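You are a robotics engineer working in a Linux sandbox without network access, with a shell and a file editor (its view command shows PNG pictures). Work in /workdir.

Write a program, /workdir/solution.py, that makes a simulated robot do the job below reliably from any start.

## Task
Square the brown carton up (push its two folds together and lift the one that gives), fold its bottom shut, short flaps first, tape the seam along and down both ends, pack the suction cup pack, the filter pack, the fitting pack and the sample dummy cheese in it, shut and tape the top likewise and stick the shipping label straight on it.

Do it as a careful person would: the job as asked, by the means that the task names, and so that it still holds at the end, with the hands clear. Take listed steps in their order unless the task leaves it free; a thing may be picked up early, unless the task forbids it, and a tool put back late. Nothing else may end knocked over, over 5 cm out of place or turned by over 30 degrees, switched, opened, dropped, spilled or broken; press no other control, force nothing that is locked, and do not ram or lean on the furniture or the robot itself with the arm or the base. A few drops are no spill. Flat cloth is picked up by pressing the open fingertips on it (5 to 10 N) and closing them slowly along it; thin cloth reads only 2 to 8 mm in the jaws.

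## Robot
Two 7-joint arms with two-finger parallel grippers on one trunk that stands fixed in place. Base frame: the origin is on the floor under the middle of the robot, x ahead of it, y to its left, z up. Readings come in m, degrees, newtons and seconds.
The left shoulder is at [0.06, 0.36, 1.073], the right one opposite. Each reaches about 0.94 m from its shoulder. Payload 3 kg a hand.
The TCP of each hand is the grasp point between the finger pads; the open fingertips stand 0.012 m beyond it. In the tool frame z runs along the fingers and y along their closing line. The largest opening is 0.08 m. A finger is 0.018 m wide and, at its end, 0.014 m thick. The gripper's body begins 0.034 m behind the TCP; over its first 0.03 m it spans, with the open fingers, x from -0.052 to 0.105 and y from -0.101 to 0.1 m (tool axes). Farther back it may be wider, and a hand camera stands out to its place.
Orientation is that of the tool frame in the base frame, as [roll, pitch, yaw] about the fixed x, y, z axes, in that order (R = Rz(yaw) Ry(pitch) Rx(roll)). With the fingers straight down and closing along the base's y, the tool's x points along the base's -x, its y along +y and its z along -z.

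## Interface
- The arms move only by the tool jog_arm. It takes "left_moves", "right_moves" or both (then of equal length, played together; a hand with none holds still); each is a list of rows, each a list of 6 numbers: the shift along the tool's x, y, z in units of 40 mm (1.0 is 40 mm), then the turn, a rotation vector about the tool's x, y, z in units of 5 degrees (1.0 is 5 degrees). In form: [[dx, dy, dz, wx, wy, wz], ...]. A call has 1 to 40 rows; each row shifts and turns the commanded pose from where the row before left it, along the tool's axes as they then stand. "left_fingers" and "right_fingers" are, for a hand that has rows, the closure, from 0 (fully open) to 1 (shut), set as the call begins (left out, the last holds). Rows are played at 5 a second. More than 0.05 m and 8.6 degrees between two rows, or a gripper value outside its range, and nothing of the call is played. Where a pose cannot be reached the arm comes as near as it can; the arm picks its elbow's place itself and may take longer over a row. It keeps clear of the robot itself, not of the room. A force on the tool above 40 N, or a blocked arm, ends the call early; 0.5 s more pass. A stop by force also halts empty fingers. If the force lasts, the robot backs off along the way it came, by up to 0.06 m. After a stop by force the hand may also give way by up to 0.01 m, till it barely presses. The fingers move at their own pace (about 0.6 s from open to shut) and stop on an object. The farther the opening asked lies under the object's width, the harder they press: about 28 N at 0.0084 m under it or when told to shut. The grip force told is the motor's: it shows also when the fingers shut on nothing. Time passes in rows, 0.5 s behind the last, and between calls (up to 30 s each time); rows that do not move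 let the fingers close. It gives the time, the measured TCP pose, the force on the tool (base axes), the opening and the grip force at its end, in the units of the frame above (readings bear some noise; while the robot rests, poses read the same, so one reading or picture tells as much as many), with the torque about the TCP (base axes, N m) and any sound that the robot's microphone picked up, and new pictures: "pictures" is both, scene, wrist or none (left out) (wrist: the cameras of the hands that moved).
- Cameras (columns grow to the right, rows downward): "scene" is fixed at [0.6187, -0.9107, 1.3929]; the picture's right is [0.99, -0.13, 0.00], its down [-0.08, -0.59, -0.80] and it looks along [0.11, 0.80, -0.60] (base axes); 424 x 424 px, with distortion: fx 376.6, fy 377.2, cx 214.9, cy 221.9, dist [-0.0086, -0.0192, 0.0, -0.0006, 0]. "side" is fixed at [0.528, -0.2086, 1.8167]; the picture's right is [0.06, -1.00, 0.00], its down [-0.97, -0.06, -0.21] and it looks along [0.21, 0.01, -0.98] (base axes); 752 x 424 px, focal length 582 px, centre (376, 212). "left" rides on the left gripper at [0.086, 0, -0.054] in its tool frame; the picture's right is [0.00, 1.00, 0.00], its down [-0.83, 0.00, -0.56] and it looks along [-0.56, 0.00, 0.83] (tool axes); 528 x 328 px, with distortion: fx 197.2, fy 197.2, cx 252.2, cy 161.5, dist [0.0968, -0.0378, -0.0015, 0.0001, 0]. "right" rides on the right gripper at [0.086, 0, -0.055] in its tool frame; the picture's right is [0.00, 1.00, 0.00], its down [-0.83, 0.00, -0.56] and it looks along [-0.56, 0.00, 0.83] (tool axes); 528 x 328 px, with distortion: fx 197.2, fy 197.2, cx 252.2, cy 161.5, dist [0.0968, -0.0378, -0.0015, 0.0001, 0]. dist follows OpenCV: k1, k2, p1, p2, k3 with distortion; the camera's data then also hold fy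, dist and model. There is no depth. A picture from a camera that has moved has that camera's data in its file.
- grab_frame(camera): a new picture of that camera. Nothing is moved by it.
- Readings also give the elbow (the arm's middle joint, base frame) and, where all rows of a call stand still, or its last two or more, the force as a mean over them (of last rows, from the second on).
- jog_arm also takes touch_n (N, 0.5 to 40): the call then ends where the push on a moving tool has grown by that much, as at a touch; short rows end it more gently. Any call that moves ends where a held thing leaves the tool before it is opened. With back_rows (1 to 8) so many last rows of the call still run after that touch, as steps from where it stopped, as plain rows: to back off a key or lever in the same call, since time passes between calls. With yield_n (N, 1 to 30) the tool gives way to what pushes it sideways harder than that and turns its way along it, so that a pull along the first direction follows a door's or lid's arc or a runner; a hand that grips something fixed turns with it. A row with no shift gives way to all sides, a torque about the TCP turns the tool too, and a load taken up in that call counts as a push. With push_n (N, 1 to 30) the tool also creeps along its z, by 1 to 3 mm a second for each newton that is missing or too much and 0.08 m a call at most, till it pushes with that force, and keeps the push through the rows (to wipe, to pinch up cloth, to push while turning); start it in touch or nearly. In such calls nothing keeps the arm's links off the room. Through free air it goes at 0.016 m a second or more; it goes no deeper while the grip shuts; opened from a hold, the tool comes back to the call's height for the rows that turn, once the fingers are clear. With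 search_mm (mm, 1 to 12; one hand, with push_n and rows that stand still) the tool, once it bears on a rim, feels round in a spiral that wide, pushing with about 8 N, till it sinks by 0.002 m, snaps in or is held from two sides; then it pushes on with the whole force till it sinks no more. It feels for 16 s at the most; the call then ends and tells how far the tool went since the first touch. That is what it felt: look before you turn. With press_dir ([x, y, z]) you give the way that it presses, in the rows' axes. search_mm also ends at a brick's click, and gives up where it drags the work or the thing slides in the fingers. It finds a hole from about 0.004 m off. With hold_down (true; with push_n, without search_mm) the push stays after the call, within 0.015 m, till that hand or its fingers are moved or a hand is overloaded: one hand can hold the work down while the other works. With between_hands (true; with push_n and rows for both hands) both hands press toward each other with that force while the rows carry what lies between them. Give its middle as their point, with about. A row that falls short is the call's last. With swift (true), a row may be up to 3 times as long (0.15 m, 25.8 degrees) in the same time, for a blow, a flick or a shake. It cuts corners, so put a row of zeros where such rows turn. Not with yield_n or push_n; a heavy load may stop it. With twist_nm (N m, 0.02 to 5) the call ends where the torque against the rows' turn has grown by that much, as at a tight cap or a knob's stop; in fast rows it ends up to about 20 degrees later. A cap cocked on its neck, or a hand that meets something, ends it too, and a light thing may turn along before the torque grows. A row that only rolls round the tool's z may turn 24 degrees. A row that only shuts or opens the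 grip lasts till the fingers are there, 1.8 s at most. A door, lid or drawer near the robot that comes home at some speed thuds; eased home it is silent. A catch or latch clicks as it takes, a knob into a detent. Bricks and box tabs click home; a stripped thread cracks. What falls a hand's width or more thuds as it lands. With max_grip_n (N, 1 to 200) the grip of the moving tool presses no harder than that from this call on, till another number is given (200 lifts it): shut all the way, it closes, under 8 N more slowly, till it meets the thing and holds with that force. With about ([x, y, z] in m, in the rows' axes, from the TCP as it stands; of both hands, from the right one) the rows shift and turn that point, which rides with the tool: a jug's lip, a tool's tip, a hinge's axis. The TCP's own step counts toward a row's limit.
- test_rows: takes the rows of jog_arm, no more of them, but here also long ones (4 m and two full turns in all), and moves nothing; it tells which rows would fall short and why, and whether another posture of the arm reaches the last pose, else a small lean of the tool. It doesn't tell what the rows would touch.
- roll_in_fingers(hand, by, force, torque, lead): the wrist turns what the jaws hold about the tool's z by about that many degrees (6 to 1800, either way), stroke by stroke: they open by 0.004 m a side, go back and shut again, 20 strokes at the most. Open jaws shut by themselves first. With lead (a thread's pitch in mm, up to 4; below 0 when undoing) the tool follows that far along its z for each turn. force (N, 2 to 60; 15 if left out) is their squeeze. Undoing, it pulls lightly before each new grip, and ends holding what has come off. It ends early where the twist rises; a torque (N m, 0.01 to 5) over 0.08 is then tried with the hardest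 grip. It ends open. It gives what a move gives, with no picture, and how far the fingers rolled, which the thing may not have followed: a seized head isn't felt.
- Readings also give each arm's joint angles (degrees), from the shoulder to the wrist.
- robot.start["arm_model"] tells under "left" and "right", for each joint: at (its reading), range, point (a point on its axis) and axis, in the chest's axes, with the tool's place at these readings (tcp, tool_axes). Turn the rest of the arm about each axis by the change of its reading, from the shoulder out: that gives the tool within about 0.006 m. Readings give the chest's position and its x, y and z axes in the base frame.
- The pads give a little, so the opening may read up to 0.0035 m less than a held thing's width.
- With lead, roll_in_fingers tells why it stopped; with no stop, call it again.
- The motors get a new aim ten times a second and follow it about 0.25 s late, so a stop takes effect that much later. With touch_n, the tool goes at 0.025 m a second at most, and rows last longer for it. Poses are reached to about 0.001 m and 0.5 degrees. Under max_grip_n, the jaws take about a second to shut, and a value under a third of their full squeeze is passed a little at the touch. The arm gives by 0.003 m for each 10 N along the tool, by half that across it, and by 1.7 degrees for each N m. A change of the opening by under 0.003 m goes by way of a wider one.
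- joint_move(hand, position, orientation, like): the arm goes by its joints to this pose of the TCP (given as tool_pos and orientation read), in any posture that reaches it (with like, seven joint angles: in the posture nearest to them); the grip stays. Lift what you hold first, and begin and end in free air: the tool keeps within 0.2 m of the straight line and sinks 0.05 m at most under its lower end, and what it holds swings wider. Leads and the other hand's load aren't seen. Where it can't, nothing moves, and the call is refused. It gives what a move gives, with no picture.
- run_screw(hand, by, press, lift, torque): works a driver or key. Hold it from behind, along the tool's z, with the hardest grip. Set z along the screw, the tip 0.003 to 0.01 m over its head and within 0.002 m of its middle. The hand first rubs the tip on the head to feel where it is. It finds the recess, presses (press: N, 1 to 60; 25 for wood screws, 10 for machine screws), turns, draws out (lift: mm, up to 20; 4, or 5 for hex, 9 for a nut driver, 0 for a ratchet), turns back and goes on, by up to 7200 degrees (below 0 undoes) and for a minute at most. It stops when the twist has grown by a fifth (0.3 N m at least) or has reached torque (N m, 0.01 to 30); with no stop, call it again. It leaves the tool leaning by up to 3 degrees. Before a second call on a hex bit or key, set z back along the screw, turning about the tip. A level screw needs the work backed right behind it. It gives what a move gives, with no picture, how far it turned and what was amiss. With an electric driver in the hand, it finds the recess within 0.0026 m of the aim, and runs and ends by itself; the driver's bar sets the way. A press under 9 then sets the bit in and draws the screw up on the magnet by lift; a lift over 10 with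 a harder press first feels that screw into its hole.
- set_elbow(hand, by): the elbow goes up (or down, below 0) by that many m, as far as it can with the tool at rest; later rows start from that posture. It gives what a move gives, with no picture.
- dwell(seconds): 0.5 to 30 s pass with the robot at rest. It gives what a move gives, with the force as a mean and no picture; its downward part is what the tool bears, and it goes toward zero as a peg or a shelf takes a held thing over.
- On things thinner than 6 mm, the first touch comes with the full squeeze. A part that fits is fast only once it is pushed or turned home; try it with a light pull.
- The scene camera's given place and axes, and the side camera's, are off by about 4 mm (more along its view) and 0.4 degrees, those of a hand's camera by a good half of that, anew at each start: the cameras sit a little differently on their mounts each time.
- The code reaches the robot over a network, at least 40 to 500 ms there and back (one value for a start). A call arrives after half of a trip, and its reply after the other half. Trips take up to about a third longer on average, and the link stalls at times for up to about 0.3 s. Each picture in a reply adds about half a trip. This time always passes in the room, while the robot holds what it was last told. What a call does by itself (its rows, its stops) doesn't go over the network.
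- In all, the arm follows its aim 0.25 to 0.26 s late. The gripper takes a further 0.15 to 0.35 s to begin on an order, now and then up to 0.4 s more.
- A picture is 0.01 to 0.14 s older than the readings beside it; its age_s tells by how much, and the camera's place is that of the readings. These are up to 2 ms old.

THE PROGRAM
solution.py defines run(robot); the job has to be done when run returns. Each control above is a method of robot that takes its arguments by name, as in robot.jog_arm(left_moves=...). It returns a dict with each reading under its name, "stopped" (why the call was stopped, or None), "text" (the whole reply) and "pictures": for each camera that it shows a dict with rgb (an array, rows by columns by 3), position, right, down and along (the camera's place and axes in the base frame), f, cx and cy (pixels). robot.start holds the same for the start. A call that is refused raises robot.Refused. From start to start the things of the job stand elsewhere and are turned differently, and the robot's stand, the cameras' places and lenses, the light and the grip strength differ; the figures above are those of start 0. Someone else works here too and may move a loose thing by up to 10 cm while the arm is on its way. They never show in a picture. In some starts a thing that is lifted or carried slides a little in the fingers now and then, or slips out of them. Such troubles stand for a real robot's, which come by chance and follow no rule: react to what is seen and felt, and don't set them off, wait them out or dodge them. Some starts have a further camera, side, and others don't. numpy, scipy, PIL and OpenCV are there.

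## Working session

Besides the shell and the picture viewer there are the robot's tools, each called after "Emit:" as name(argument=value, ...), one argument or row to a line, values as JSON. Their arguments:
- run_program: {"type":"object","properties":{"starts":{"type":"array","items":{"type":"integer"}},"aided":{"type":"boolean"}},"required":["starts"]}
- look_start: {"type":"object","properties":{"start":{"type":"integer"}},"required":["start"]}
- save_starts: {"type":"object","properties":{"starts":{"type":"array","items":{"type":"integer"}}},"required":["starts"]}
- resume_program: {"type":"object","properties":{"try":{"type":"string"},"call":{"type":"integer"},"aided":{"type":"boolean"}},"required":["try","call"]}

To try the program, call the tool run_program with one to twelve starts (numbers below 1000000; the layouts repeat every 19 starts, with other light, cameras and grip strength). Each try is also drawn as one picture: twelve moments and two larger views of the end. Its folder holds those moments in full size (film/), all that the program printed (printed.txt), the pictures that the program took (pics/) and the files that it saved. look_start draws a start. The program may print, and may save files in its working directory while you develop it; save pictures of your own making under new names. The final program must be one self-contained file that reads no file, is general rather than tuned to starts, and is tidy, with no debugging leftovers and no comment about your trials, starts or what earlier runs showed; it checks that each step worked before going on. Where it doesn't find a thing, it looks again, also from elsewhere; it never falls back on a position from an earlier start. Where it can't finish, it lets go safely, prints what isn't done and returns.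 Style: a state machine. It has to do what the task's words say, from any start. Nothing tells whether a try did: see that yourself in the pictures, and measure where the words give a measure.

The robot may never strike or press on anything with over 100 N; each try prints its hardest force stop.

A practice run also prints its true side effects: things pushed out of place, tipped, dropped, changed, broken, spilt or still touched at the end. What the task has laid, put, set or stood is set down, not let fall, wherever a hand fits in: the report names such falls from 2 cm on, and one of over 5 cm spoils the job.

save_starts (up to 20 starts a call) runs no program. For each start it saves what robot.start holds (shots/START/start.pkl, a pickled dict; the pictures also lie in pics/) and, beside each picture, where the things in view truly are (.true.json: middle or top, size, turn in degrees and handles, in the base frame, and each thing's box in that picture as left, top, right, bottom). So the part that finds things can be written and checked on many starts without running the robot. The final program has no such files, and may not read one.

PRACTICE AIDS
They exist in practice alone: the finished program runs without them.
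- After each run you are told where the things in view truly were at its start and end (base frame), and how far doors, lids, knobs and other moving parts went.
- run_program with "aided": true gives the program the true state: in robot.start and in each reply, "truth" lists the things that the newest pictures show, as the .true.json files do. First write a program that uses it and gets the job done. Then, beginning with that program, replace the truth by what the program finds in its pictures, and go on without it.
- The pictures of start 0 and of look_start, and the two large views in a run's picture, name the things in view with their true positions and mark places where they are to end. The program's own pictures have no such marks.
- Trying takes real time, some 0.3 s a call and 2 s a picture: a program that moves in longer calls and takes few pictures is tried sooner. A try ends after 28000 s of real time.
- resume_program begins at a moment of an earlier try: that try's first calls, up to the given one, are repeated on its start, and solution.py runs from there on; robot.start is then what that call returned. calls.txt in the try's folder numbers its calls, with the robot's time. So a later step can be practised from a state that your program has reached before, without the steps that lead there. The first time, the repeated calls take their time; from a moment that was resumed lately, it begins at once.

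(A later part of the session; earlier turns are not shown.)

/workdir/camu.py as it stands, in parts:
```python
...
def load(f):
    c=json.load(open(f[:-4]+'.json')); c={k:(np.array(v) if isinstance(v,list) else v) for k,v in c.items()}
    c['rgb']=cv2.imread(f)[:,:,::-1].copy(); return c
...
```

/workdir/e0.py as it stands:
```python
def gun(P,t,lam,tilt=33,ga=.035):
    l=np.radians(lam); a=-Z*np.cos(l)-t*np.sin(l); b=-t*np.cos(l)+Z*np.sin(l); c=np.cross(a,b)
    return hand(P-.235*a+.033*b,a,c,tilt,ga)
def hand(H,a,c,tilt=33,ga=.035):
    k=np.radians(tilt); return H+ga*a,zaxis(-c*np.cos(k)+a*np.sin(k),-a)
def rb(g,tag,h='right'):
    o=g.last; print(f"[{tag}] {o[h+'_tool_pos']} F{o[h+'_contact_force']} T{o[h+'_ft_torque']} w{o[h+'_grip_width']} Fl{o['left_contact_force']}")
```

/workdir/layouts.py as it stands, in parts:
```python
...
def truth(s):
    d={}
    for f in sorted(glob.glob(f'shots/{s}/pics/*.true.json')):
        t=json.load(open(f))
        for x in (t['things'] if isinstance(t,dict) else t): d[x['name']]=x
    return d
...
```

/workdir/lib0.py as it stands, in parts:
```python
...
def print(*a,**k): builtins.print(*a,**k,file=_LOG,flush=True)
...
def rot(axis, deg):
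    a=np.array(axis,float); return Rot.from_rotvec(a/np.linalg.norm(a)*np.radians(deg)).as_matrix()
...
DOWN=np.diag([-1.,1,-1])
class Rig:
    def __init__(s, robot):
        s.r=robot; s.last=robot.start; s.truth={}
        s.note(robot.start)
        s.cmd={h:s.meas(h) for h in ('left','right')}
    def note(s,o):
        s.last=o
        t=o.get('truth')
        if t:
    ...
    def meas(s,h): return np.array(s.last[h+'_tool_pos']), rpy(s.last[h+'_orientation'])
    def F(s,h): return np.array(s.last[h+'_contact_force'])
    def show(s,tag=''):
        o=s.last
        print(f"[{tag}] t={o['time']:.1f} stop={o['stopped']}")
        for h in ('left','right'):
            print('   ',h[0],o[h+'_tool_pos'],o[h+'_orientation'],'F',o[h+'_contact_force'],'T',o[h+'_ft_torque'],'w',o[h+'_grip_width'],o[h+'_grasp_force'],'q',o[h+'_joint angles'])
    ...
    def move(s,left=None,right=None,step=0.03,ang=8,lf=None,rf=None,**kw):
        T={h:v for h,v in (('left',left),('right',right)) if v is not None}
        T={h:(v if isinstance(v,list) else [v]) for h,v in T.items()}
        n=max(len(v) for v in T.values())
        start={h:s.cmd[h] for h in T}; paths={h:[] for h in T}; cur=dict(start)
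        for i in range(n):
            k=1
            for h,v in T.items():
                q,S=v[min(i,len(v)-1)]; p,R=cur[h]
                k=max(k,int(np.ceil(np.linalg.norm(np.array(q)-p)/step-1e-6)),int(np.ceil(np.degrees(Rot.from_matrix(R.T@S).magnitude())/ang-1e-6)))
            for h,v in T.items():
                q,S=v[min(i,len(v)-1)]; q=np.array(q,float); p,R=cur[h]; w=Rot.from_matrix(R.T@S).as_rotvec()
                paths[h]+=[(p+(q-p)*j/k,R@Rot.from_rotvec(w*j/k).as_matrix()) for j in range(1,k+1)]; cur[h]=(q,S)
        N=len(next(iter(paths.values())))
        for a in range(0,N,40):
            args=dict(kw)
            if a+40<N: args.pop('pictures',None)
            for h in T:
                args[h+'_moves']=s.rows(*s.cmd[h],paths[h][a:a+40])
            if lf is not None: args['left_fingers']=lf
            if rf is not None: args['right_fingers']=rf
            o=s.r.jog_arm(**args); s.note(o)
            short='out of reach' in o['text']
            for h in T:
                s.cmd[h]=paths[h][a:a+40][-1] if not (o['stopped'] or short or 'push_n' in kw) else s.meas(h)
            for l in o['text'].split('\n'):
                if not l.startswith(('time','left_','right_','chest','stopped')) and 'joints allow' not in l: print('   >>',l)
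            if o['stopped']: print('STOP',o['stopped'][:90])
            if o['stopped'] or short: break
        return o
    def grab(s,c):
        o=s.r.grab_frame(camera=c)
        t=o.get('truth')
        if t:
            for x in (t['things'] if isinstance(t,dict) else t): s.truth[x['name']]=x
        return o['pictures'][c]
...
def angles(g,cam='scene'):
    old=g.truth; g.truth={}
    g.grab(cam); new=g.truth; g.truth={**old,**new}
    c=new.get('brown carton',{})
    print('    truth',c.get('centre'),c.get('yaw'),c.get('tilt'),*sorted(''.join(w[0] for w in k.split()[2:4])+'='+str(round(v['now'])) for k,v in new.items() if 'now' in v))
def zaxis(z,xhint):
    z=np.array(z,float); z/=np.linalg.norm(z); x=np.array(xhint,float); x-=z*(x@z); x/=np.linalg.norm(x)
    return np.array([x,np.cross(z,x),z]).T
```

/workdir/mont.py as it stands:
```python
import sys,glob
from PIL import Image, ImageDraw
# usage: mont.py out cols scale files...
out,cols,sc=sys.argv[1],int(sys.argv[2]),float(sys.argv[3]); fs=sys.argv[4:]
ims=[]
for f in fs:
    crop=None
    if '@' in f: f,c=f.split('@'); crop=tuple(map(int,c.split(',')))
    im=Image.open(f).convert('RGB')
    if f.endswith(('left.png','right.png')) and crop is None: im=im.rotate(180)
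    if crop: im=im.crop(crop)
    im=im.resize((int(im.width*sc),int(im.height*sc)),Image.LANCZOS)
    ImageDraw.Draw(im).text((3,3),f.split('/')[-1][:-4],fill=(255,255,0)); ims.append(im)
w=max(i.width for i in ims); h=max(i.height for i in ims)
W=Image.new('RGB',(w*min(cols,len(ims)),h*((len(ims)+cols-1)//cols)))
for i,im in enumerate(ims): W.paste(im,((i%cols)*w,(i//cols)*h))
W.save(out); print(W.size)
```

```bash
cd /workdir; cut -c1-250 runs/014_start2/log.txt; ls runs/014_start2/pics | grep png; python3 mont.py v/a.png 2 1.1 $(ls runs/014_start2/pics/*.png | tail -4)
```

```text
[hold] [0.5988, -0.1197, 0.7639] F[-2.2, 2.3, 10.3] T[0.06, 0.04, 0.02] w0.0 Fl[-2.2, 2.3, 10.3]
[down] [0.6882, -0.25, 0.955] F[-0.3, -1.0, 2.1] T[-0.01, -0.07, -0.03] w0.0219 Fl[-1.9, 1.7, 10.5]
[down] [0.6882, -0.25, 0.9549] F[0.7, -0.3, 1.1] T[0.02, -0.08, 0.02] w0.0219 Fl[-1.8, 1.9, 11.6]
[down] [0.6888, -0.2503, 0.9545] F[0.1, 0.5, 2.3] T[0.07, -0.15, 0.05] w0.0219 Fl[-0.7, 1.5, 10.1]
[roll] [0.6794, -0.2496, 0.9541] F[1.5, -0.6, 3.2] T[0.02, -0.39, -0.04] w0.0219 Fl[-1.9, 1.3, 9.6]
[roll] [0.6685, -0.2498, 0.9542] F[0.2, -0.1, 3.8] T[0.05, -0.36, 0.01] w0.0219 Fl[-1.3, 2.1, 10.0]
[roll] [0.6592, -0.2495, 0.9543] F[0.4, 0.3, 3.0] T[0.03, -0.45, -0.01] w0.0219 Fl[-1.3, 1.3, 11.0]
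[roll] [0.6497, -0.2496, 0.9543] F[0.5, 0.0, 3.4] T[-0.03, -0.45, -0.02] w0.0219 Fl[-2.2, 1.3, 11.4]
[roll] [0.6284, -0.2494, 0.9546] F[0.5, 0.6, 3.2] T[0.04, -0.36, 0.0] w0.0219 Fl[-2.0, 1.7, 11.3]
[lift] [0.6286, -0.2492, 0.9571] F[0.3, -0.3, -3.8] T[-0.07, 0.23, 0.01] w0.0219 Fl[-2.3, 2.0, 10.4]
[lift] [0.6292, -0.2487, 0.9667] F[0.5, -0.1, -3.7] T[-0.07, 0.23, 0.0] w0.0219 Fl[-2.1, 1.5, 11.0]
[lift] [0.629, -0.2495, 0.9773] F[0.4, -0.3, -4.2] T[0.0, 0.23, 0.02] w0.0219 Fl[-1.5, 1.9, 12.2]
031_left.png
032_scene.png
037_left.png
038_scene.png
(1160, 932)
```

View /workdir/v/a.png

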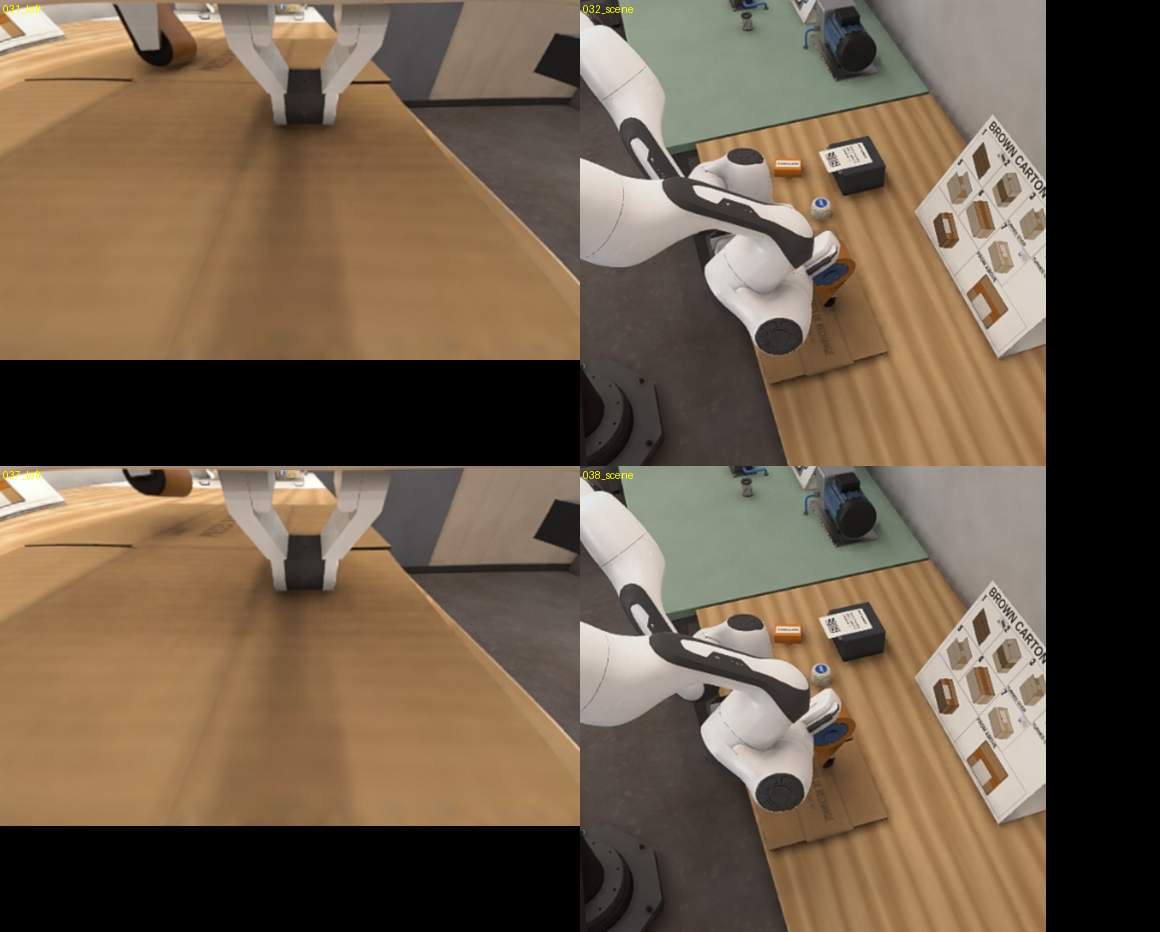

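```bash
cd /workdir; python3 - <<'E'
from PIL import Image
a=Image.open('runs/013_start2/pics/017_left.png').rotate(180).crop((150,20,260,150)).resize((550,650),Image.LANCZOS)
b=Image.open('runs/014_start2/pics/031_left.png').rotate(180).crop((90,0,200,80)).resize((660,480),Image.LANCZOS)
W=Image.new('RGB',(1210,650)); W.paste(a,(0,0)); W.paste(b,(550,0)); W.save('v/a.png')
E
ls runs/00[2-7]*/pics/*right.png | head -40; python3 -c "
import pickle; s=pickle.load(open('/workdir/shots/2/start.pkl','rb')); print(s.keys()); print(s['text'][-600:])"
```

```text
runs/002_start0/pics/000_right.png
runs/003_start0/pics/000_right.png
runs/003_start0/pics/001_right.png
runs/003_start0/pics/004_right.png
runs/003_start0/pics/006_right.png
runs/004_start0/pics/000_right.png
runs/004_start0/pics/002_right.png
runs/004_start0/pics/003_right.png
runs/004_start0/pics/005_right.png
runs/004_start0/pics/008_right.png
runs/005_start0/pics/000_right.png
runs/005_start0/pics/001_right.png
runs/005_start0/pics/002_right.png
runs/005_start0/pics/004_right.png
runs/005_start0/pics/005_right.png
runs/006_start2/pics/000_right.png
runs/006_start2/pics/002_right.png
runs/006_start2/pics/022_right.png
runs/007_start2/pics/000_right.png
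runs/007_start2/pics/021_right.png
dict_keys(['stopped', 'text', 'time', 'left_tool_pos', 'left_orientation', 'left_contact_force', 'left_ft_torque', 'left_grip_width', 'left_grasp_force', 'left_joint angles', 'left_elbow', 'right_tool_pos', 'right_orientation', 'right_contact_force', 'right_ft_torque', 'right_grip_width', 'right_grasp_force', 'right_joint angles', 'right_elbow', 'chest position', 'chest axes', 'pictures', 'arm_model'])
]
left_ft_torque: [0.0, 0.01, -0.03]
left_grip_width: 0.0799
left_grasp_force: 0.1
left_joint angles: [8.4, -12.1, 5.9, 134.8, 1.5, 57.3, 13.3]
left_elbow: [0.0722, 0.3493, 1.397]
right_tool_pos: [0.4892, -0.2427, 1.0573]
right_orientation: [-180.0, 0.0, -180.0]
right_contact_force: [-0.1, 0.4, 0.0]
right_ft_torque: [-0.02, 0.01, -0.02]
right_grip_width: 0.0801
right_grasp_force: 0.1
right_joint angles: [7.2, -16.9, 7.8, 138.9, 2.7, 57.8, 13.2]
right_elbow: [0.0461, -0.3522, 1.3976]
chest position: [0.0001, -0.0002, 1.0727]
chest axes: [[1.0, -0.0004, 0.0], [0.0004, 1.0, 0.0], [0.0, 0.0, 1.0]]
```

View /workdir/v/a.png

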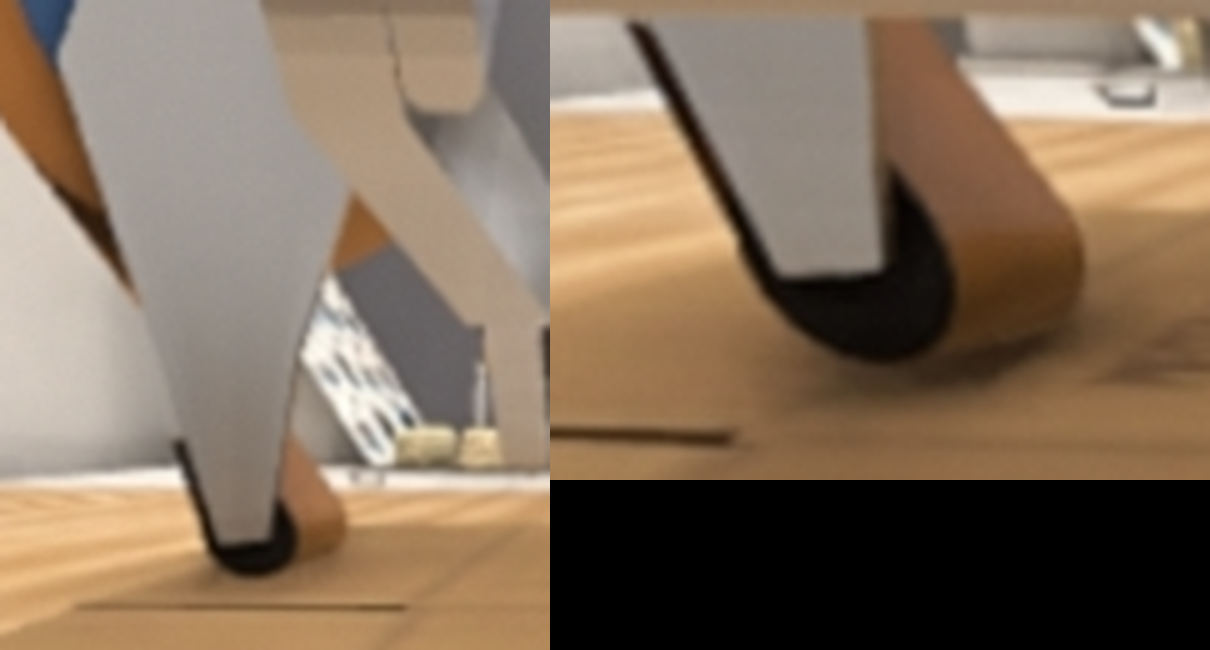

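```bash
cd /workdir; cat > e1.py <<'E'
def run(robot):
    g=Rig(robot); t=-X; P=np.array([.70,-.25,.7645])
    RL=zaxis(-Z*np.cos(.25)-Y*np.sin(.25),Y)
    g.move(left=[(np.array([.6,-.1,.83]),RL),(np.array([.6,-.12,.769]),RL)],lf=1)
    g.move(left=[g.cmd['left']]*8,push_n=10,press_dir=list(RL.T@-Z),hold_down=True); rb(g,'hold','left')
    for lam,f in ((10,8),(10,16),(-20,10),(-35,10)):
        g.move(right=gun(P+.02*Z,t,lam))
        g.move(right=gun(P-.02*Z,t,lam),touch_n=2,step=.004); p,R=g.meas('right'); pd=list(R.T@-Z)
        g.move(right=[(p,R)]*10,push_n=f,press_dir=pd); rb(g,('press',lam,f)); p=g.meas('right')[0]
        g.move(right=[(p+.02*t,R),(p+.04*t,R)],step=.004,push_n=f,press_dir=pd); rb(g,'roll'); p=g.meas('right')[0]
        g.move(right=[(p+.02*Z,R)]*4,step=.005); rb(g,'lift'); g.grab('left'); G=g.truth['blue tape gun']; print(G['yaw'],G['tilt'],G['handles'])
E
cat lib0.py e0.py e1.py > solution.py
```

```text
(no output)
```

Emit:
resume_program(
  try="013_start2",
  call=12,
  aided=true,
)

```text
start 2: the program ran to its end; ended at 82 s after 26 calls; force stops 0; side effects: sp carton left bottom is still touched; sp gun is still touched; picture: runs/015_start2/film.png
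truly, at the start (base frame, m): brown carton middle [0.665, -0.135, 0.742], turned -91.0 degrees; suction cup pack middle [0.629, 0.198, 0.758], turned 148.0 degrees; brown carton inside top [0.623, -0.134, 0.818], turned -91.0 degrees; filter pack middle [0.646, 0.057, 0.76], turned 95.0 degrees; fitting pack middle [0.74, 0.186, 0.754], turned 160.0 degrees; sample dummy cheese middle [0.776, 0.021, 0.758], turned -95.0 degrees; shipping label middle [0.87, 0.115, 0.815], turned -90.0 degrees; brown carton back bottom flap middle [0.576, -0.283, 0.751], turned to 0.0 degrees (shut 90.0, open 0.0); brown carton right bottom flap middle [0.579, -0.313, 0.744], turned to -0.0 degrees (shut 90.0, open 0.0); brown carton front bottom flap middle [0.579, -0.133, 0.742], turned to 0.0 degrees (shut 90.0, open 0.0); brown carton left bottom flap middle [0.584, -0.103, 0.748], turned to 0.0 degrees (shut 90.0, open 0.0); brown carton back wall middle [0.662, -0.285, 0.751], turned to 178.0 degrees (shut 90.0, open 0.0); brown carton right wall middle [0.662, -0.315, 0.744], turned to 2.0 degrees (shut 90.0, open 0.0); brown carton left wall middle [0.666, -0.105, 0.748], turned to 2.0 degrees (shut 90.0, open 0.0); brown carton back top flap middle [0.749, -0.287, 0.751], turned to 0.0 degrees (shut 90.0, open 0.0); brown carton right top flap middle [0.744, -0.317, 0.744], turned to -0.0 degrees (shut 90.0, open 0.0)
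truly, at the end (base frame, m): brown carton middle [0.666, -0.136, 0.742], turned -91.0 degrees; suction cup pack middle [0.629, 0.198, 0.758], turned 148.0 degrees; brown carton inside top [0.624, -0.135, 0.818], turned -91.0 degrees; filter pack middle [0.642, 0.058, 0.76], turned 94.0 degrees; fitting pack middle [0.74, 0.186, 0.754], turned 160.0 degrees; sample dummy cheese middle [0.776, 0.021, 0.758], turned -95.0 degrees; shipping label middle [0.87, 0.115, 0.815], turned -90.0 degrees; brown carton left bottom flap middle [0.585, -0.104, 0.748], turned to 0.3 degrees (shut 90.0, open 0.0); brown carton front bottom flap middle [0.58, -0.134, 0.742], turned to 0.0 degrees (shut 90.0, open 0.0); brown carton left wall middle [0.667, -0.106, 0.748], turned to 2.0 degrees (shut 90.0, open 0.0); blue tape gun middle [0.751, -0.241, 0.878], turned 166.0 degrees; brown carton left top flap middle [0.749, -0.108, 0.748], turned to 0.0 degrees (shut 90.0, open 0.0); brown carton front top flap middle [0.753, -0.138, 0.742], turned to 0.1 degrees (shut 90.0, open 0.0); brown carton back bottom flap middle [0.577, -0.284, 0.751], turned to 0.0 degrees (shut 90.0, open 0.0); brown carton back wall middle [0.663, -0.286, 0.751], turned to 178.0 degrees (shut 90.0, open 0.0); brown carton back top flap middle [0.749, -0.288, 0.751], turned to 0.4 degrees (shut 90.0, open 0.0)
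truly, parts that move: brown carton back bottom flap turns from 90 (shut) to 0 (open) degrees: 0 at the start, 0 to 0 on the way, 0 at the end; brown carton right bottom flap turns from 90 (shut) to 0 (open) degrees: -0 at the start, -0 to -0 on the way, -0 at the end; brown carton front bottom flap turns from 90 (shut) to 0 (open) degrees: 0 at the start, 0 to 0 on the way, 0 at the end; brown carton left bottom flap turns from 90 (shut) to 0 (open) degrees: 0 at the start, 0 to 0.3 on the way, 0.3 at the end; brown carton back wall turns from 90 (shut) to 0 (open) degrees: 178 at the start, 178 to 178 on the way, 178 at the end; brown carton right wall turns from 90 (shut) to 0 (open) degrees: 2 at the start, 2 to 2 on the way, 2 at the end; brown carton left wall turns from 90 (shut) to 0 (open) degrees: 2 at the start, 2 to 2 on the way, 2 at the end; brown carton back top flap turns from 90 (shut) to 0 (open) degrees: 0 at the start, 0 to 0.5 on the way, 0.4 at the end
```

```bash
cd /workdir; cut -c1-200 runs/015_start2/log.txt; python3 mont.py v/a.png 2 1.0 $(ls runs/015_start2/pics/*.png | tail -4)
```

```text
[hold] [0.5987, -0.1197, 0.7643] F[-4.6, 3.4, 8.3] T[0.09, 0.06, 0.0] w0.0 Fl[-4.6, 3.4, 8.3]
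STOP stopped in row 7 (right hand): the force on the tool changed by as much as was asked; the 
[('press', 10, 8)] [0.699, -0.251, 0.9694] F[-0.1, 0.6, 3.6] T[0.02, 0.18, 0.03] w0.0219 Fl[-2.3, 2.1, 10.0]
[roll] [0.6596, -0.2506, 0.9692] F[1.7, -0.4, 2.6] T[0.08, -0.02, 0.01] w0.0219 Fl[-0.3, 2.3, 10.0]
[lift] [0.6585, -0.2507, 0.986] F[0.4, -0.6, -4.6] T[-0.04, 0.12, 0.02] w0.0219 Fl[-2.3, 1.8, 10.6]
36.0 97 [[0.653, -0.254, 1.018]]
STOP stopped in row 6 (right hand): the force on the tool changed by as much as was asked; the 
[('press', 10, 16)] [0.697, -0.2512, 0.9689] F[-0.7, -0.4, 11.9] T[-0.01, 0.43, -0.02] w0.0219 Fl[-1.4, 0.9, 9.8]
[roll] [0.6581, -0.2512, 0.9691] F[1.1, -0.1, 9.7] T[0.12, -0.2, -0.02] w0.0219 Fl[-2.3, 1.6, 10.3]
[lift] [0.6572, -0.2505, 0.981] F[0.2, 0.5, -3.8] T[-0.04, 0.16, 0.04] w0.0219 Fl[-1.9, 2.5, 10.7]
36.0 96 [[0.652, -0.254, 1.014]]
STOP stopped in row 4 (right hand): the force on the tool changed by as much as was asked; the 
[('press', -20, 10)] [0.7985, -0.2502, 0.9413] F[2.8, 0.8, 4.0] T[-0.02, 0.36, -0.02] w0.0219 Fl[-2.0, 2.2, 10.0]
[roll] [0.7594, -0.2502, 0.942] F[3.3, -0.7, 5.7] T[-0.01, 0.35, 0.01] w0.0219 Fl[-1.3, 1.7, 9.8]
[lift] [0.7582, -0.2497, 0.9575] F[1.0, 1.1, -3.6] T[-0.02, -0.05, 0.01] w0.0219 Fl[-2.4, 2.1, 10.6]
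162.0 96 [[0.77, -0.253, 0.988]]
   >> right hand out of reach, approached as far as the arm can: row 2 (row 2: the arm is stretched; short by 0.009 m and 1.0 degrees)
   >> right hand out of reach, approached as far as the arm can: row 3 (row 3: the arm is stretched; short by 0.004 m and 0.0 degrees)
[('press', -35, 10)] [0.8029, -0.2486, 0.9248] F[2.8, -0.4, 5.4] T[-0.08, 0.56, 0.02] w0.0219 Fl[-0.7, 1.9, 9.7]
[roll] [0.765, -0.2484, 0.9233] F[2.8, 1.0, 5.2] T[0.0, 0.65, -0.04] w0.0221 Fl[-2.0, 2.6, 11.1]
[lift] [0.763, -0.2481, 0.9391] F[0.1, -0.2, -4.1] T[-0.01, -0.09, -0.03] w0.022 Fl[-2.7, 1.7, 10.7]
166.0 95 [[0.778, -0.251, 0.968]]
(1056, 656)
```

View /workdir/v/a.png

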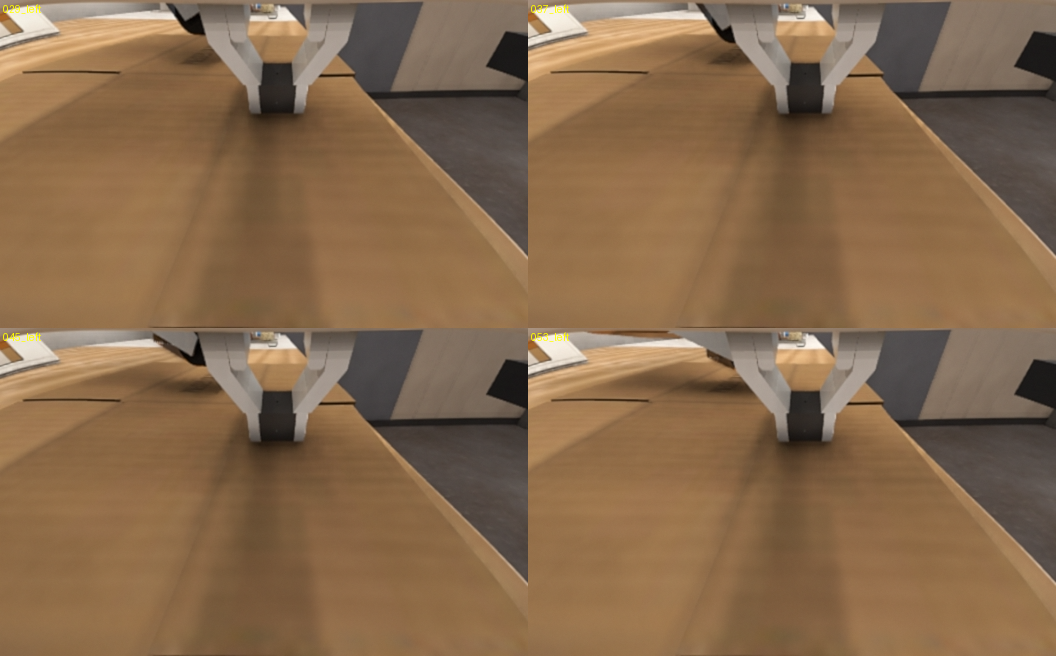

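```bash
cd /workdir
cat > e1.py <<'E'
def box(g):
    g.grab('scene'); T=g.truth
    c=T['brown carton inside']; return np.array(c['top']),c['yaw']
def run(robot):
    g=Rig(robot); angles(g)
    l,r=g.cmd['left'],g.cmd['right']
    d=np.array([.015,.09,0])
    r=(r[0]+[.002,-.028,0]+d,r[1]); l=(l[0]+d,l[1])
    g.move(left=l,right=r,step=.01)
    l=(l[0]-.013*Z,l[1]); r=(r[0]-.008*Z,r[1])
    g.move(left=l,right=r,step=.005); angles(g)
    g.move(left=[l]*4,right=[r]*4,lf=.5,rf=.5)
    g.move(left=(l[0]+.06*Z,l[1]),right=(r[0]+.06*Z,r[1])); angles(g)
    C,yaw=box(g); print(C,yaw); C[2]=.908
    def pose(sg,d,h,tau):
        s=sg*Y; t=np.radians(tau); z=-s*np.cos(t)-Z*np.sin(t)
        return C+(.103-d)*s+h*Z-.012*z,zaxis(z,Z)
    def both(L,**k): g.move(left=[pose(1,*x) for x in L],right=[pose(-1,*x) for x in L],**k)
    g.move(left=(pose(1,-.06,.16,80)[0],pose(1,-.06,.16,80)[1]),right=pose(-1,-.06,.16,80),lf=1,rf=1); g.show()
    both([(-.04,.05,20),(-.01,.05,20)]); g.show(); angles(g)
    for x in [(.005,.05,20),(.02,.04,20),(.03,.025,20),(.033,.012,20),(.03,.0,25),(.027,-.005,32),(.02,-.005,40)]:
        both([x]*4,step=.005); print(x,g.F('left'),g.F('right'),end=''); angles(g)
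    both([(.0,.03,30),(-.04,.06,30)],step=.01); angles(g)
E
cat lib0.py e0.py e1.py > solution.py
```

```text
(no output)
```

Emit:
resume_program(
  try="011_start2",
  call=105,
  aided=true,
)

```text
start 2: the program ran to its end; ended at 217 s after 27 calls; force stops 0; side effects: none; picture: runs/016_start2/film.png
truly, at the start (base frame, m): brown carton middle [0.665, -0.135, 0.742], turned -91.0 degrees; suction cup pack middle [0.629, 0.198, 0.758], turned 148.0 degrees; brown carton inside top [0.623, -0.134, 0.818], turned -91.0 degrees; filter pack middle [0.646, 0.057, 0.76], turned 95.0 degrees; fitting pack middle [0.74, 0.186, 0.754], turned 160.0 degrees; sample dummy cheese middle [0.776, 0.021, 0.758], turned -95.0 degrees; shipping label middle [0.87, 0.115, 0.815], turned -90.0 degrees; brown carton back bottom flap middle [0.576, -0.283, 0.751], turned to 0.0 degrees (shut 90.0, open 0.0); brown carton right bottom flap middle [0.579, -0.313, 0.744], turned to -0.0 degrees (shut 90.0, open 0.0); brown carton front bottom flap middle [0.579, -0.133, 0.742], turned to 0.0 degrees (shut 90.0, open 0.0); brown carton left bottom flap middle [0.584, -0.103, 0.748], turned to 0.0 degrees (shut 90.0, open 0.0); brown carton back wall middle [0.662, -0.285, 0.751], turned to 178.0 degrees (shut 90.0, open 0.0); brown carton right wall middle [0.662, -0.315, 0.744], turned to 2.0 degrees (shut 90.0, open 0.0); brown carton left wall middle [0.666, -0.105, 0.748], turned to 2.0 degrees (shut 90.0, open 0.0); brown carton back top flap middle [0.749, -0.287, 0.751], turned to 0.0 degrees (shut 90.0, open 0.0); brown carton right top flap middle [0.744, -0.317, 0.744], turned to -0.0 degrees (shut 90.0, open 0.0)
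truly, at the end (base frame, m): brown carton middle [0.579, -0.151, 0.864], turned -89.0 degrees; suction cup pack middle [0.629, 0.198, 0.758], turned 148.0 degrees; brown carton inside top [0.655, -0.149, 0.906], turned -89.0 degrees; filter pack middle [0.646, 0.057, 0.76], turned 95.0 degrees; fitting pack middle [0.74, 0.186, 0.754], turned 160.0 degrees; sample dummy cheese middle [0.776, 0.021, 0.758], turned -95.0 degrees; shipping label middle [0.87, 0.115, 0.815], turned -90.0 degrees; brown carton left bottom flap middle [0.654, -0.042, 0.946], turned to -1.4 degrees (shut 90.0, open 0.0); brown carton right bottom flap middle [0.657, -0.258, 0.946], turned to -1.3 degrees (shut 90.0, open 0.0); brown carton left wall middle [0.654, -0.043, 0.864], turned to 89.4 degrees (shut 90.0, open 0.0); brown carton back bottom flap middle [0.732, -0.149, 0.95], turned to -0.1 degrees (shut 90.0, open 0.0); brown carton front bottom flap middle [0.58, -0.151, 0.95], turned to 1.4 degrees (shut 90.0, open 0.0); brown carton right wall middle [0.657, -0.257, 0.864], turned to 89.4 degrees (shut 90.0, open 0.0); brown carton back wall middle [0.732, -0.149, 0.864], turned to 90.6 degrees (shut 90.0, open 0.0); brown carton left top flap middle [0.654, -0.042, 0.782], turned to -1.2 degrees (shut 90.0, open 0.0); brown carton right top flap middle [0.657, -0.257, 0.782], turned to 0.1 degrees (shut 90.0, open 0.0)
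truly, parts that move: brown carton back bottom flap turns from 90 (shut) to 0 (open) degrees: 0 at the start, -3 to 0 on the way, -0.1 at the end; brown carton right bottom flap turns from 90 (shut) to 0 (open) degrees: -0 at the start, -1.5 to -0 on the way, -1.3 at the end; brown carton front bottom flap turns from 90 (shut) to 0 (open) degrees: 0 at the start, 0 to 3 on the way, 1.4 at the end; brown carton left bottom flap turns from 90 (shut) to 0 (open) degrees: 0 at the start, -1.5 to 0 on the way, -1.4 at the end; brown carton back wall turns from 90 (shut) to 0 (open) degrees: 178 at the start, 90.3 to 178 on the way, 90.6 at the end; brown carton right wall turns from 90 (shut) to 0 (open) degrees: 2 at the start, 2 to 89.7 on the way, 89.4 at the end; brown carton left wall turns from 90 (shut) to 0 (open) degrees: 2 at the start, 2 to 89.7 on the way, 89.4 at the end; brown carton back top flap turns from 90 (shut) to 0 (open) degrees: 0 at the start, 0 to 0 on the way, 0 at the end
```

```bash
cd /workdir; cut -c1-220 runs/016_start2/log.txt; python3 mont.py v/a.png 3 .9 $(ls runs/016_start2/pics/*.png | tail -9 | sed -n '1p;4p;8p')
```

```text
    truth [0.566, -0.214, 0.876] -90.0 87 bb=-3 bt=0 bw=100 fb=3 lb=-2 lw=80 rb=-2 rt=0 rw=80
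    truth [0.579, -0.152, 0.869] -89.0 89 bb=0 bt=0 bw=90 fb=2 lb=-2 lw=90 rb=-1 rt=0 rw=90
    truth [0.579, -0.151, 0.864] -89.0 90 bb=0 bw=91 fb=1 ft=1 lb=-1 lw=89 rb=-1 rt=0 rw=89
[ 0.655 -0.149  0.906] -89.0
   >> right hand out of reach, approached as far as the arm can: row 22 (row 22: joint 2, 7 at its end (1 is at the shoulder); short by 0.003 m and 5.0 degrees)
[] t=201.6 stop=None
    l [0.6588, 0.0113, 1.0774] [177.6, -9.9, -82.2] F [0.4, -1.0, 0.3] T [0.03, 0.02, 0.03] w 0.0005 21.1 q [-24.4, 52.9, 79.3, 84.0, -45.1, 77.6, -209.0]
    r [0.6493, -0.3091, 1.0769] [-177.3, -9.8, 76.9] F [-0.3, 0.9, 0.3] T [-0.01, 0.01, 0.02] w 0.0 20.8 q [125.2, -98.6, -58.7, 102.4, -84.1, 115.2, -208.7]
   >> right hand out of reach, approached as far as the arm can: row 1 (row 1: joint 2, 7 at its end (1 is at the shoulder); short by 0.014 m and 7.0 degrees)
[] t=202.8 stop=None
    l [0.6594, 0.0114, 1.0625] [177.6, -17.7, -82.7] F [0.6, 0.8, -0.3] T [-0.02, -0.01, -0.01] w 0.0005 20.5 q [-30.3, 58.2, 83.6, 90.3, -47.5, 69.8, -208.8]
    r [0.6489, -0.308, 1.0757] [-177.3, -10.3, 76.9] F [0.2, 0.2, -0.5] T [-0.03, 0.02, -0.02] w 0.0 20.4 q [125.0, -99.1, -58.8, 102.8, -84.2, 114.8, -208.6]
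    truth [0.579, -0.151, 0.864] -89.0 90 bb=0 bw=91 fb=1 lb=-1 lt=-1 lw=89 rb=-1 rt=0 rw=89
   >> right hand out of reach, approached as far as the arm can: row 2 (row 2: joint 2, 7 at its end (1 is at the shoulder); short by 0.005 m and 3.0 degrees)
(0.005, 0.05, 20) [-0.1  0.5 -0.3] [ 0.1  0.4 -0.5]    truth [0.579, -0.151, 0.864] -89.0 90 bb=0 bw=91 fb=1 lb=-1 lt=-1 lw=89 rb=-1 rt=0 rw=89
   >> right hand out of reach, approached as far as the arm can: row 2 (row 2: joint 2, 7 at its end (1 is at the shoulder); short by 0.005 m and 2.0 degrees)
(0.02, 0.04, 20) [-0.5 -0.7 -0.1] [0.5 0.1 0.4]    truth [0.579, -0.151, 0.864] -89.0 90 bb=0 bw=91 fb=1 lb=-1 lt=-1 lw=89 rb=-1 rt=0 rw=89
   >> right hand out of reach, approached as far as the arm can: row 3 (row 3: joint 2, 7 at its end (1 is at the shoulder); short by 0.006 m and 2.0 degrees)
(0.03, 0.025, 20) [ 1.  -0.3 -0.4] [ 0.1 -0.3 -0.6]    truth [0.579, -0.151, 0.864] -89.0 90 bb=0 bw=91 fb=1 lb=-1 lt=-1 lw=89 rb=-1 rt=0 rw=89
   >> right hand out of reach, approached as far as the arm can: row 3 (row 3: joint 2, 7 at its end (1 is at the shoulder); short by 0.007 m and 2.0 degrees)
(0.033, 0.012, 20) [-0.3 -0.6  0.1] [ 0.2  0.3 -0.2]    truth [0.579, -0.151, 0.864] -89.0 90 bb=0 bw=91 fb=1 lb=-1 lt=-1 lw=89 rb=-1 rt=0 rw=89
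   >> right hand out of reach, approached as far as the arm can: row 2 (row 2: joint 2, 7 at its end (1 is at the shoulder); short by 0.005 m and 2.0 degrees)
(0.03, 0.0, 25) [0.4 1.1 0.9] [-0.4 -0.7 -0.5]    truth [0.579, -0.151, 0.864] -89.0 90 bb=0 bw=91 fb=1 lb=-1 lt=-1 lw=89 rb=-1 rt=0 rw=89
   >> right hand out of reach, approached as far as the arm can: row 2 (row 2: joint 2, 7 at its end (1 is at the shoulder); short by 0.005 m and 2.0 degrees)
(0.027, -0.005, 32) [-0.1  0.4 -0.1] [ 0.5  0.3 -0.4]    truth [0.579, -0.151, 0.864] -89.0 90 bb=0 bw=91 fb=1 lb=-1 lt=-1 lw=89 rb=-1 rt=0 rw=89
   >> right hand out of reach, approached as far as the arm can: row 2 (row 2: joint 2, 7 at its end (1 is at the shoulder); short by 0.005 m and 1.0 degrees)
(0.02, -0.005, 40) [0.  0.  0.8] [-1.1 -0.1  1. ]    truth [0.579, -0.151, 0.864] -89.0 90 bb=0 bw=91 fb=1 lb=-1 lt=-1 lw=89 rb=-1 rt=0 rw=89
   >> right hand out of reach, approached as far as the arm can: row 1 (row 1: joint 2, 7 at its end (1 is at the shoulder); short by 0.008 m and 3.0 degrees)
    truth [0.579, -0.151, 0.864] -89.0 90 bb=0 bw=91 fb=1 lb=-1 lt=-1 lw=89 rb=-1 rt=0 rw=89
(1143, 381)
```

View /workdir/v/a.png

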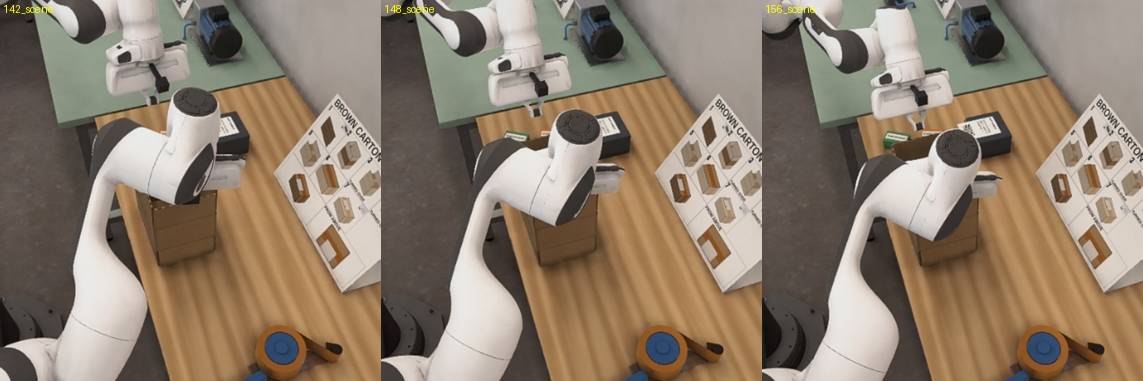

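```bash
cd /workdir; python3 - <<'E'
s=open('lib0.py').read()
old="""q,S=v[min(i,len(v)-1)]; q=np.array(q,float); p,R=cur[h]; w=Rot.from_matrix(R.T@S).as_rotvec()
                paths[h]+=[(p+(q-p)*j/k,R@Rot.from_rotvec(w*j/k).as_matrix()) for j in range(1,k+1)]; cur[h]=(q,S)"""
new="""q,S=v[min(i,len(v)-1)]; q=np.array(q,float); p,R=cur[h]
                paths[h]+=[(p+(q-p)*j/k,blend(h,R,S,j/k)) for j in range(1,k+1)]; cur[h]=(q,S)"""
assert old in s; s=s.replace(old,new)
old="int(np.ceil(np.degrees(Rot.from_matrix(R.T@S).magnitude())/ang-1e-6)))"
new="int(np.ceil(span(h,R,S)/ang-1e-6)))"
assert old in s; s=s.replace(old,new)
s=s.replace("class Rig:",'''def split(h,R):
    z=R[:,2]; ax=np.cross(-Z,z); n=np.linalg.norm(ax); sw=ax/n*np.arctan2(n,-z[2]) if n>1e-9 else np.zeros(3)
    x=Rot.from_rotvec(-sw).apply(R[:,0]); psi=np.degrees(np.arctan2(x[1],x[0])); lo=45 if h=='right' else -45
    return sw,(psi-lo)%360+lo
def blend(h,R,S,f):
    if Rot.from_matrix(R.T@S).magnitude()<.6: return R@Rot.from_rotvec(Rot.from_matrix(R.T@S).as_rotvec()*f).as_matrix()
    (a,p),(b,q)=split(h,R),split(h,S)
    return Rot.from_rotvec(a+(b-a)*f).as_matrix()@rot(Z,p+(q-p)*f-180)@DOWN
def span(h,R,S):
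    M=[blend(h,R,S,f) for f in np.linspace(0,1,9)]
    return 8*max(np.degrees(Rot.from_matrix(a.T@b).magnitude()) for a,b in zip(M,M[1:]))
class Rig:''')
open('lib0.py','w').write(s)
s=open('e1.py').read()
i=s.index("    l,r=g.cmd"); j=s.index("    C,yaw=box")
s=s[:i]+s[j:]; s=s.replace("zaxis(z,Z)","zaxis(z,-Z)")
open('e1.py','w').write(s)
E
cat lib0.py e0.py e1.py > solution.py; sed -n 104,116p runs/016_start2/calls.txt
```

```text
104 184.5 s jog_arm
105 184.3 s grab_frame
106 184.8 s grab_frame
107 187.7 s jog_arm
108 189.1 s jog_arm
109 189.4 s grab_frame
110 191.5 s jog_arm
111 192.7 s jog_arm
112 193.0 s grab_frame
113 193.3 s grab_frame
114 201.6 s jog_arm
115 202.8 s jog_arm
116 203.1 s grab_frame
```

Emit:
resume_program(
  try="016_start2",
  call=112,
  aided=true,
)

```text
start 2: the program ran to its end; ended at 219 s after 21 calls; force stops 0; side effects: none; picture: runs/017_start2/film.png
truly, at the start (base frame, m): brown carton middle [0.665, -0.135, 0.742], turned -91.0 degrees; suction cup pack middle [0.629, 0.198, 0.758], turned 148.0 degrees; brown carton inside top [0.623, -0.134, 0.818], turned -91.0 degrees; filter pack middle [0.646, 0.057, 0.76], turned 95.0 degrees; fitting pack middle [0.74, 0.186, 0.754], turned 160.0 degrees; sample dummy cheese middle [0.776, 0.021, 0.758], turned -95.0 degrees; shipping label middle [0.87, 0.115, 0.815], turned -90.0 degrees; brown carton back bottom flap middle [0.576, -0.283, 0.751], turned to 0.0 degrees (shut 90.0, open 0.0); brown carton right bottom flap middle [0.579, -0.313, 0.744], turned to -0.0 degrees (shut 90.0, open 0.0); brown carton front bottom flap middle [0.579, -0.133, 0.742], turned to 0.0 degrees (shut 90.0, open 0.0); brown carton left bottom flap middle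 [0.584, -0.103, 0.748], turned to 0.0 degrees (shut 90.0, open 0.0); brown carton back wall middle [0.662, -0.285, 0.751], turned to 178.0 degrees (shut 90.0, open 0.0); brown carton right wall middle [0.662, -0.315, 0.744], turned to 2.0 degrees (shut 90.0, open 0.0); brown carton left wall middle [0.666, -0.105, 0.748], turned to 2.0 degrees (shut 90.0, open 0.0); brown carton back top flap middle [0.749, -0.287, 0.751], turned to 0.0 degrees (shut 90.0, open 0.0); brown carton right top flap middle [0.744, -0.317, 0.744], turned to -0.0 degrees (shut 90.0, open 0.0)
truly, at the end (base frame, m): brown carton middle [0.579, -0.153, 0.864], turned -89.0 degrees; suction cup pack middle [0.629, 0.198, 0.758], turned 148.0 degrees; brown carton inside top [0.655, -0.152, 0.906], turned -89.0 degrees; filter pack middle [0.646, 0.057, 0.76], turned 95.0 degrees; fitting pack middle [0.74, 0.186, 0.754], turned 160.0 degrees; sample dummy cheese middle [0.776, 0.021, 0.758], turned -95.0 degrees; shipping label middle [0.87, 0.115, 0.815], turned -90.0 degrees; brown carton right bottom flap middle [0.657, -0.224, 0.923], turned to 67.3 degrees (shut 90.0, open 0.0); brown carton left bottom flap middle [0.654, -0.081, 0.923], turned to 67.2 degrees (shut 90.0, open 0.0); brown carton right wall middle [0.657, -0.259, 0.864], turned to 89.5 degrees (shut 90.0, open 0.0); brown carton left wall middle [0.654, -0.045, 0.864], turned to 89.5 degrees (shut 90.0, open 0.0); brown carton front bottom flap middle [0.58, -0.153, 0.95], turned to 1.4 degrees (shut 90.0, open 0.0); brown carton back bottom flap middle [0.732, -0.152, 0.95], turned to -0.1 degrees (shut 90.0, open 0.0); brown carton right top flap middle [0.657, -0.259, 0.782], turned to 0.1 degrees (shut 90.0,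 open 0.0); brown carton left top flap middle [0.654, -0.045, 0.782], turned to -1.2 degrees (shut 90.0, open 0.0); brown carton back wall middle [0.732, -0.152, 0.864], turned to 90.5 degrees (shut 90.0, open 0.0)
truly, parts that move: brown carton back bottom flap turns from 90 (shut) to 0 (open) degrees: 0 at the start, -3 to 0 on the way, -0.1 at the end; brown carton right bottom flap turns from 90 (shut) to 0 (open) degrees: -0 at the start, -1.5 to 119.3 on the way, 67.3 at the end; brown carton front bottom flap turns from 90 (shut) to 0 (open) degrees: 0 at the start, 0 to 3 on the way, 1.4 at the end; brown carton left bottom flap turns from 90 (shut) to 0 (open) degrees: 0 at the start, -1.5 to 119.8 on the way, 67.2 at the end; brown carton back wall turns from 90 (shut) to 0 (open) degrees: 178 at the start, 90.3 to 178 on the way, 90.5 at the end; brown carton right wall turns from 90 (shut) to 0 (open) degrees: 2 at the start, 2 to 89.7 on the way, 89.5 at the end; brown carton left wall turns from 90 (shut) to 0 (open) degrees: 2 at the start, 2 to 89.7 on the way, 89.5 at the end; brown carton back top flap turns from 90 (shut) to 0 (open) degrees: 0 at the start, 0 to 0 on the way, 0 at the end
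```

```bash
cd /workdir; cut -c1-220 runs/017_start2/log.txt; python3 mont.py v/a.png 3 .9 $(ls runs/017_start2/pics/*.png | tail -9 | sed -n '1p;8p;9p')
```

```text
    truth [0.579, -0.151, 0.864] -89.0 90 bb=0 bw=90 fb=1 ft=1 lb=-1 lw=90 rb=-1 rt=0 rw=90
[ 0.655 -0.15   0.906] -89.0
[] t=195.8 stop=None
    l [0.6554, 0.0176, 1.0788] [179.8, 10.0, 89.9] F [0.0, 0.7, -0.4] T [-0.04, 0.0, 0.0] w 0.0001 20.4 q [9.5, 23.0, 22.0, 89.4, 0.2, 64.1, -60.6]
    r [0.6541, -0.316, 1.0801] [-179.9, 10.2, -89.8] F [0.2, -0.4, -0.5] T [-0.03, -0.01, -0.01] w 0.0 20.5 q [17.0, 7.9, -16.3, 107.7, 13.7, 65.0, -95.2]
[] t=198.5 stop=None
    l [0.6549, -0.0232, 0.9621] [-179.9, 70.1, 90.2] F [-0.2, 0.2, 0.1] T [-0.03, -0.01, 0.01] w 0.0001 20.7 q [-18.3, 43.2, 49.3, 104.1, 64.8, 39.0, -125.8]
    r [0.6531, -0.272, 0.9637] [-179.5, 70.0, -89.4] F [0.2, -0.2, -0.2] T [0.02, -0.02, 0.01] w 0.0 20.4 q [2.3, 27.5, -13.0, 109.5, 73.9, 85.9, -138.2]
    truth [0.579, -0.149, 0.864] -89.0 90 bb=0 bw=91 fb=1 lb=-1 lt=-1 lw=89 rb=1 rt=0 rw=89
(0.005, 0.05, 20) [-0.2  3.4  0.4] [ 0.3 -2.5 -0.5]    truth [0.579, -0.148, 0.865] -89.0 90 bb=0 bw=91 fb=1 lb=12 lt=-1 lw=89 rb=12 rt=0 rw=89
(0.02, 0.04, 20) [1.7 3.3 6.4] [ 0.6 -2.4  7.1]    truth [0.58, -0.149, 0.864] -90.0 90 bb=0 bw=91 fb=1 lb=31 lt=-1 lw=89 rb=33 rt=0 rw=89
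(0.03, 0.025, 20) [0.9 0.9 6.2] [-0.6  0.4  7.2]    truth [0.579, -0.149, 0.864] -90.0 90 bb=0 bw=91 fb=1 lb=61 lt=-1 lw=89 rb=60 rt=0 rw=89
(0.033, 0.012, 20) [ 1.  -0.6  5.1] [-0.1  1.8  6.2]    truth [0.579, -0.149, 0.864] -90.0 90 bb=0 bw=91 fb=1 lb=82 lt=-1 lw=89 rb=84 rt=0 rw=89
(0.03, 0.0, 25) [-0.6 -2.7  3.9] [0.1 2.6 5.7]    truth [0.579, -0.149, 0.864] -90.0 90 bb=0 bw=91 fb=1 lb=103 lt=-1 lw=89 rb=104 rt=0 rw=89
(0.027, -0.005, 32) [ 0.8 -2.8  3.5] [-0.8  4.1  3.2]    truth [0.579, -0.149, 0.864] -90.0 90 bb=0 bw=91 fb=1 lb=114 lt=-1 lw=89 rb=116 rt=0 rw=89
(0.02, -0.005, 40) [ 0.1 -4.5  3.9] [0.1 4.2 5.1]    truth [0.579, -0.15, 0.864] -89.0 90 bb=0 bw=91 fb=1 lb=120 lt=-1 lw=89 rb=119 rt=0 rw=89
    truth [0.579, -0.153, 0.864] -89.0 90 bb=0 bw=90 fb=1 lb=67 lt=-1 lw=90 rb=67 rt=0 rw=90
(1143, 381)
```

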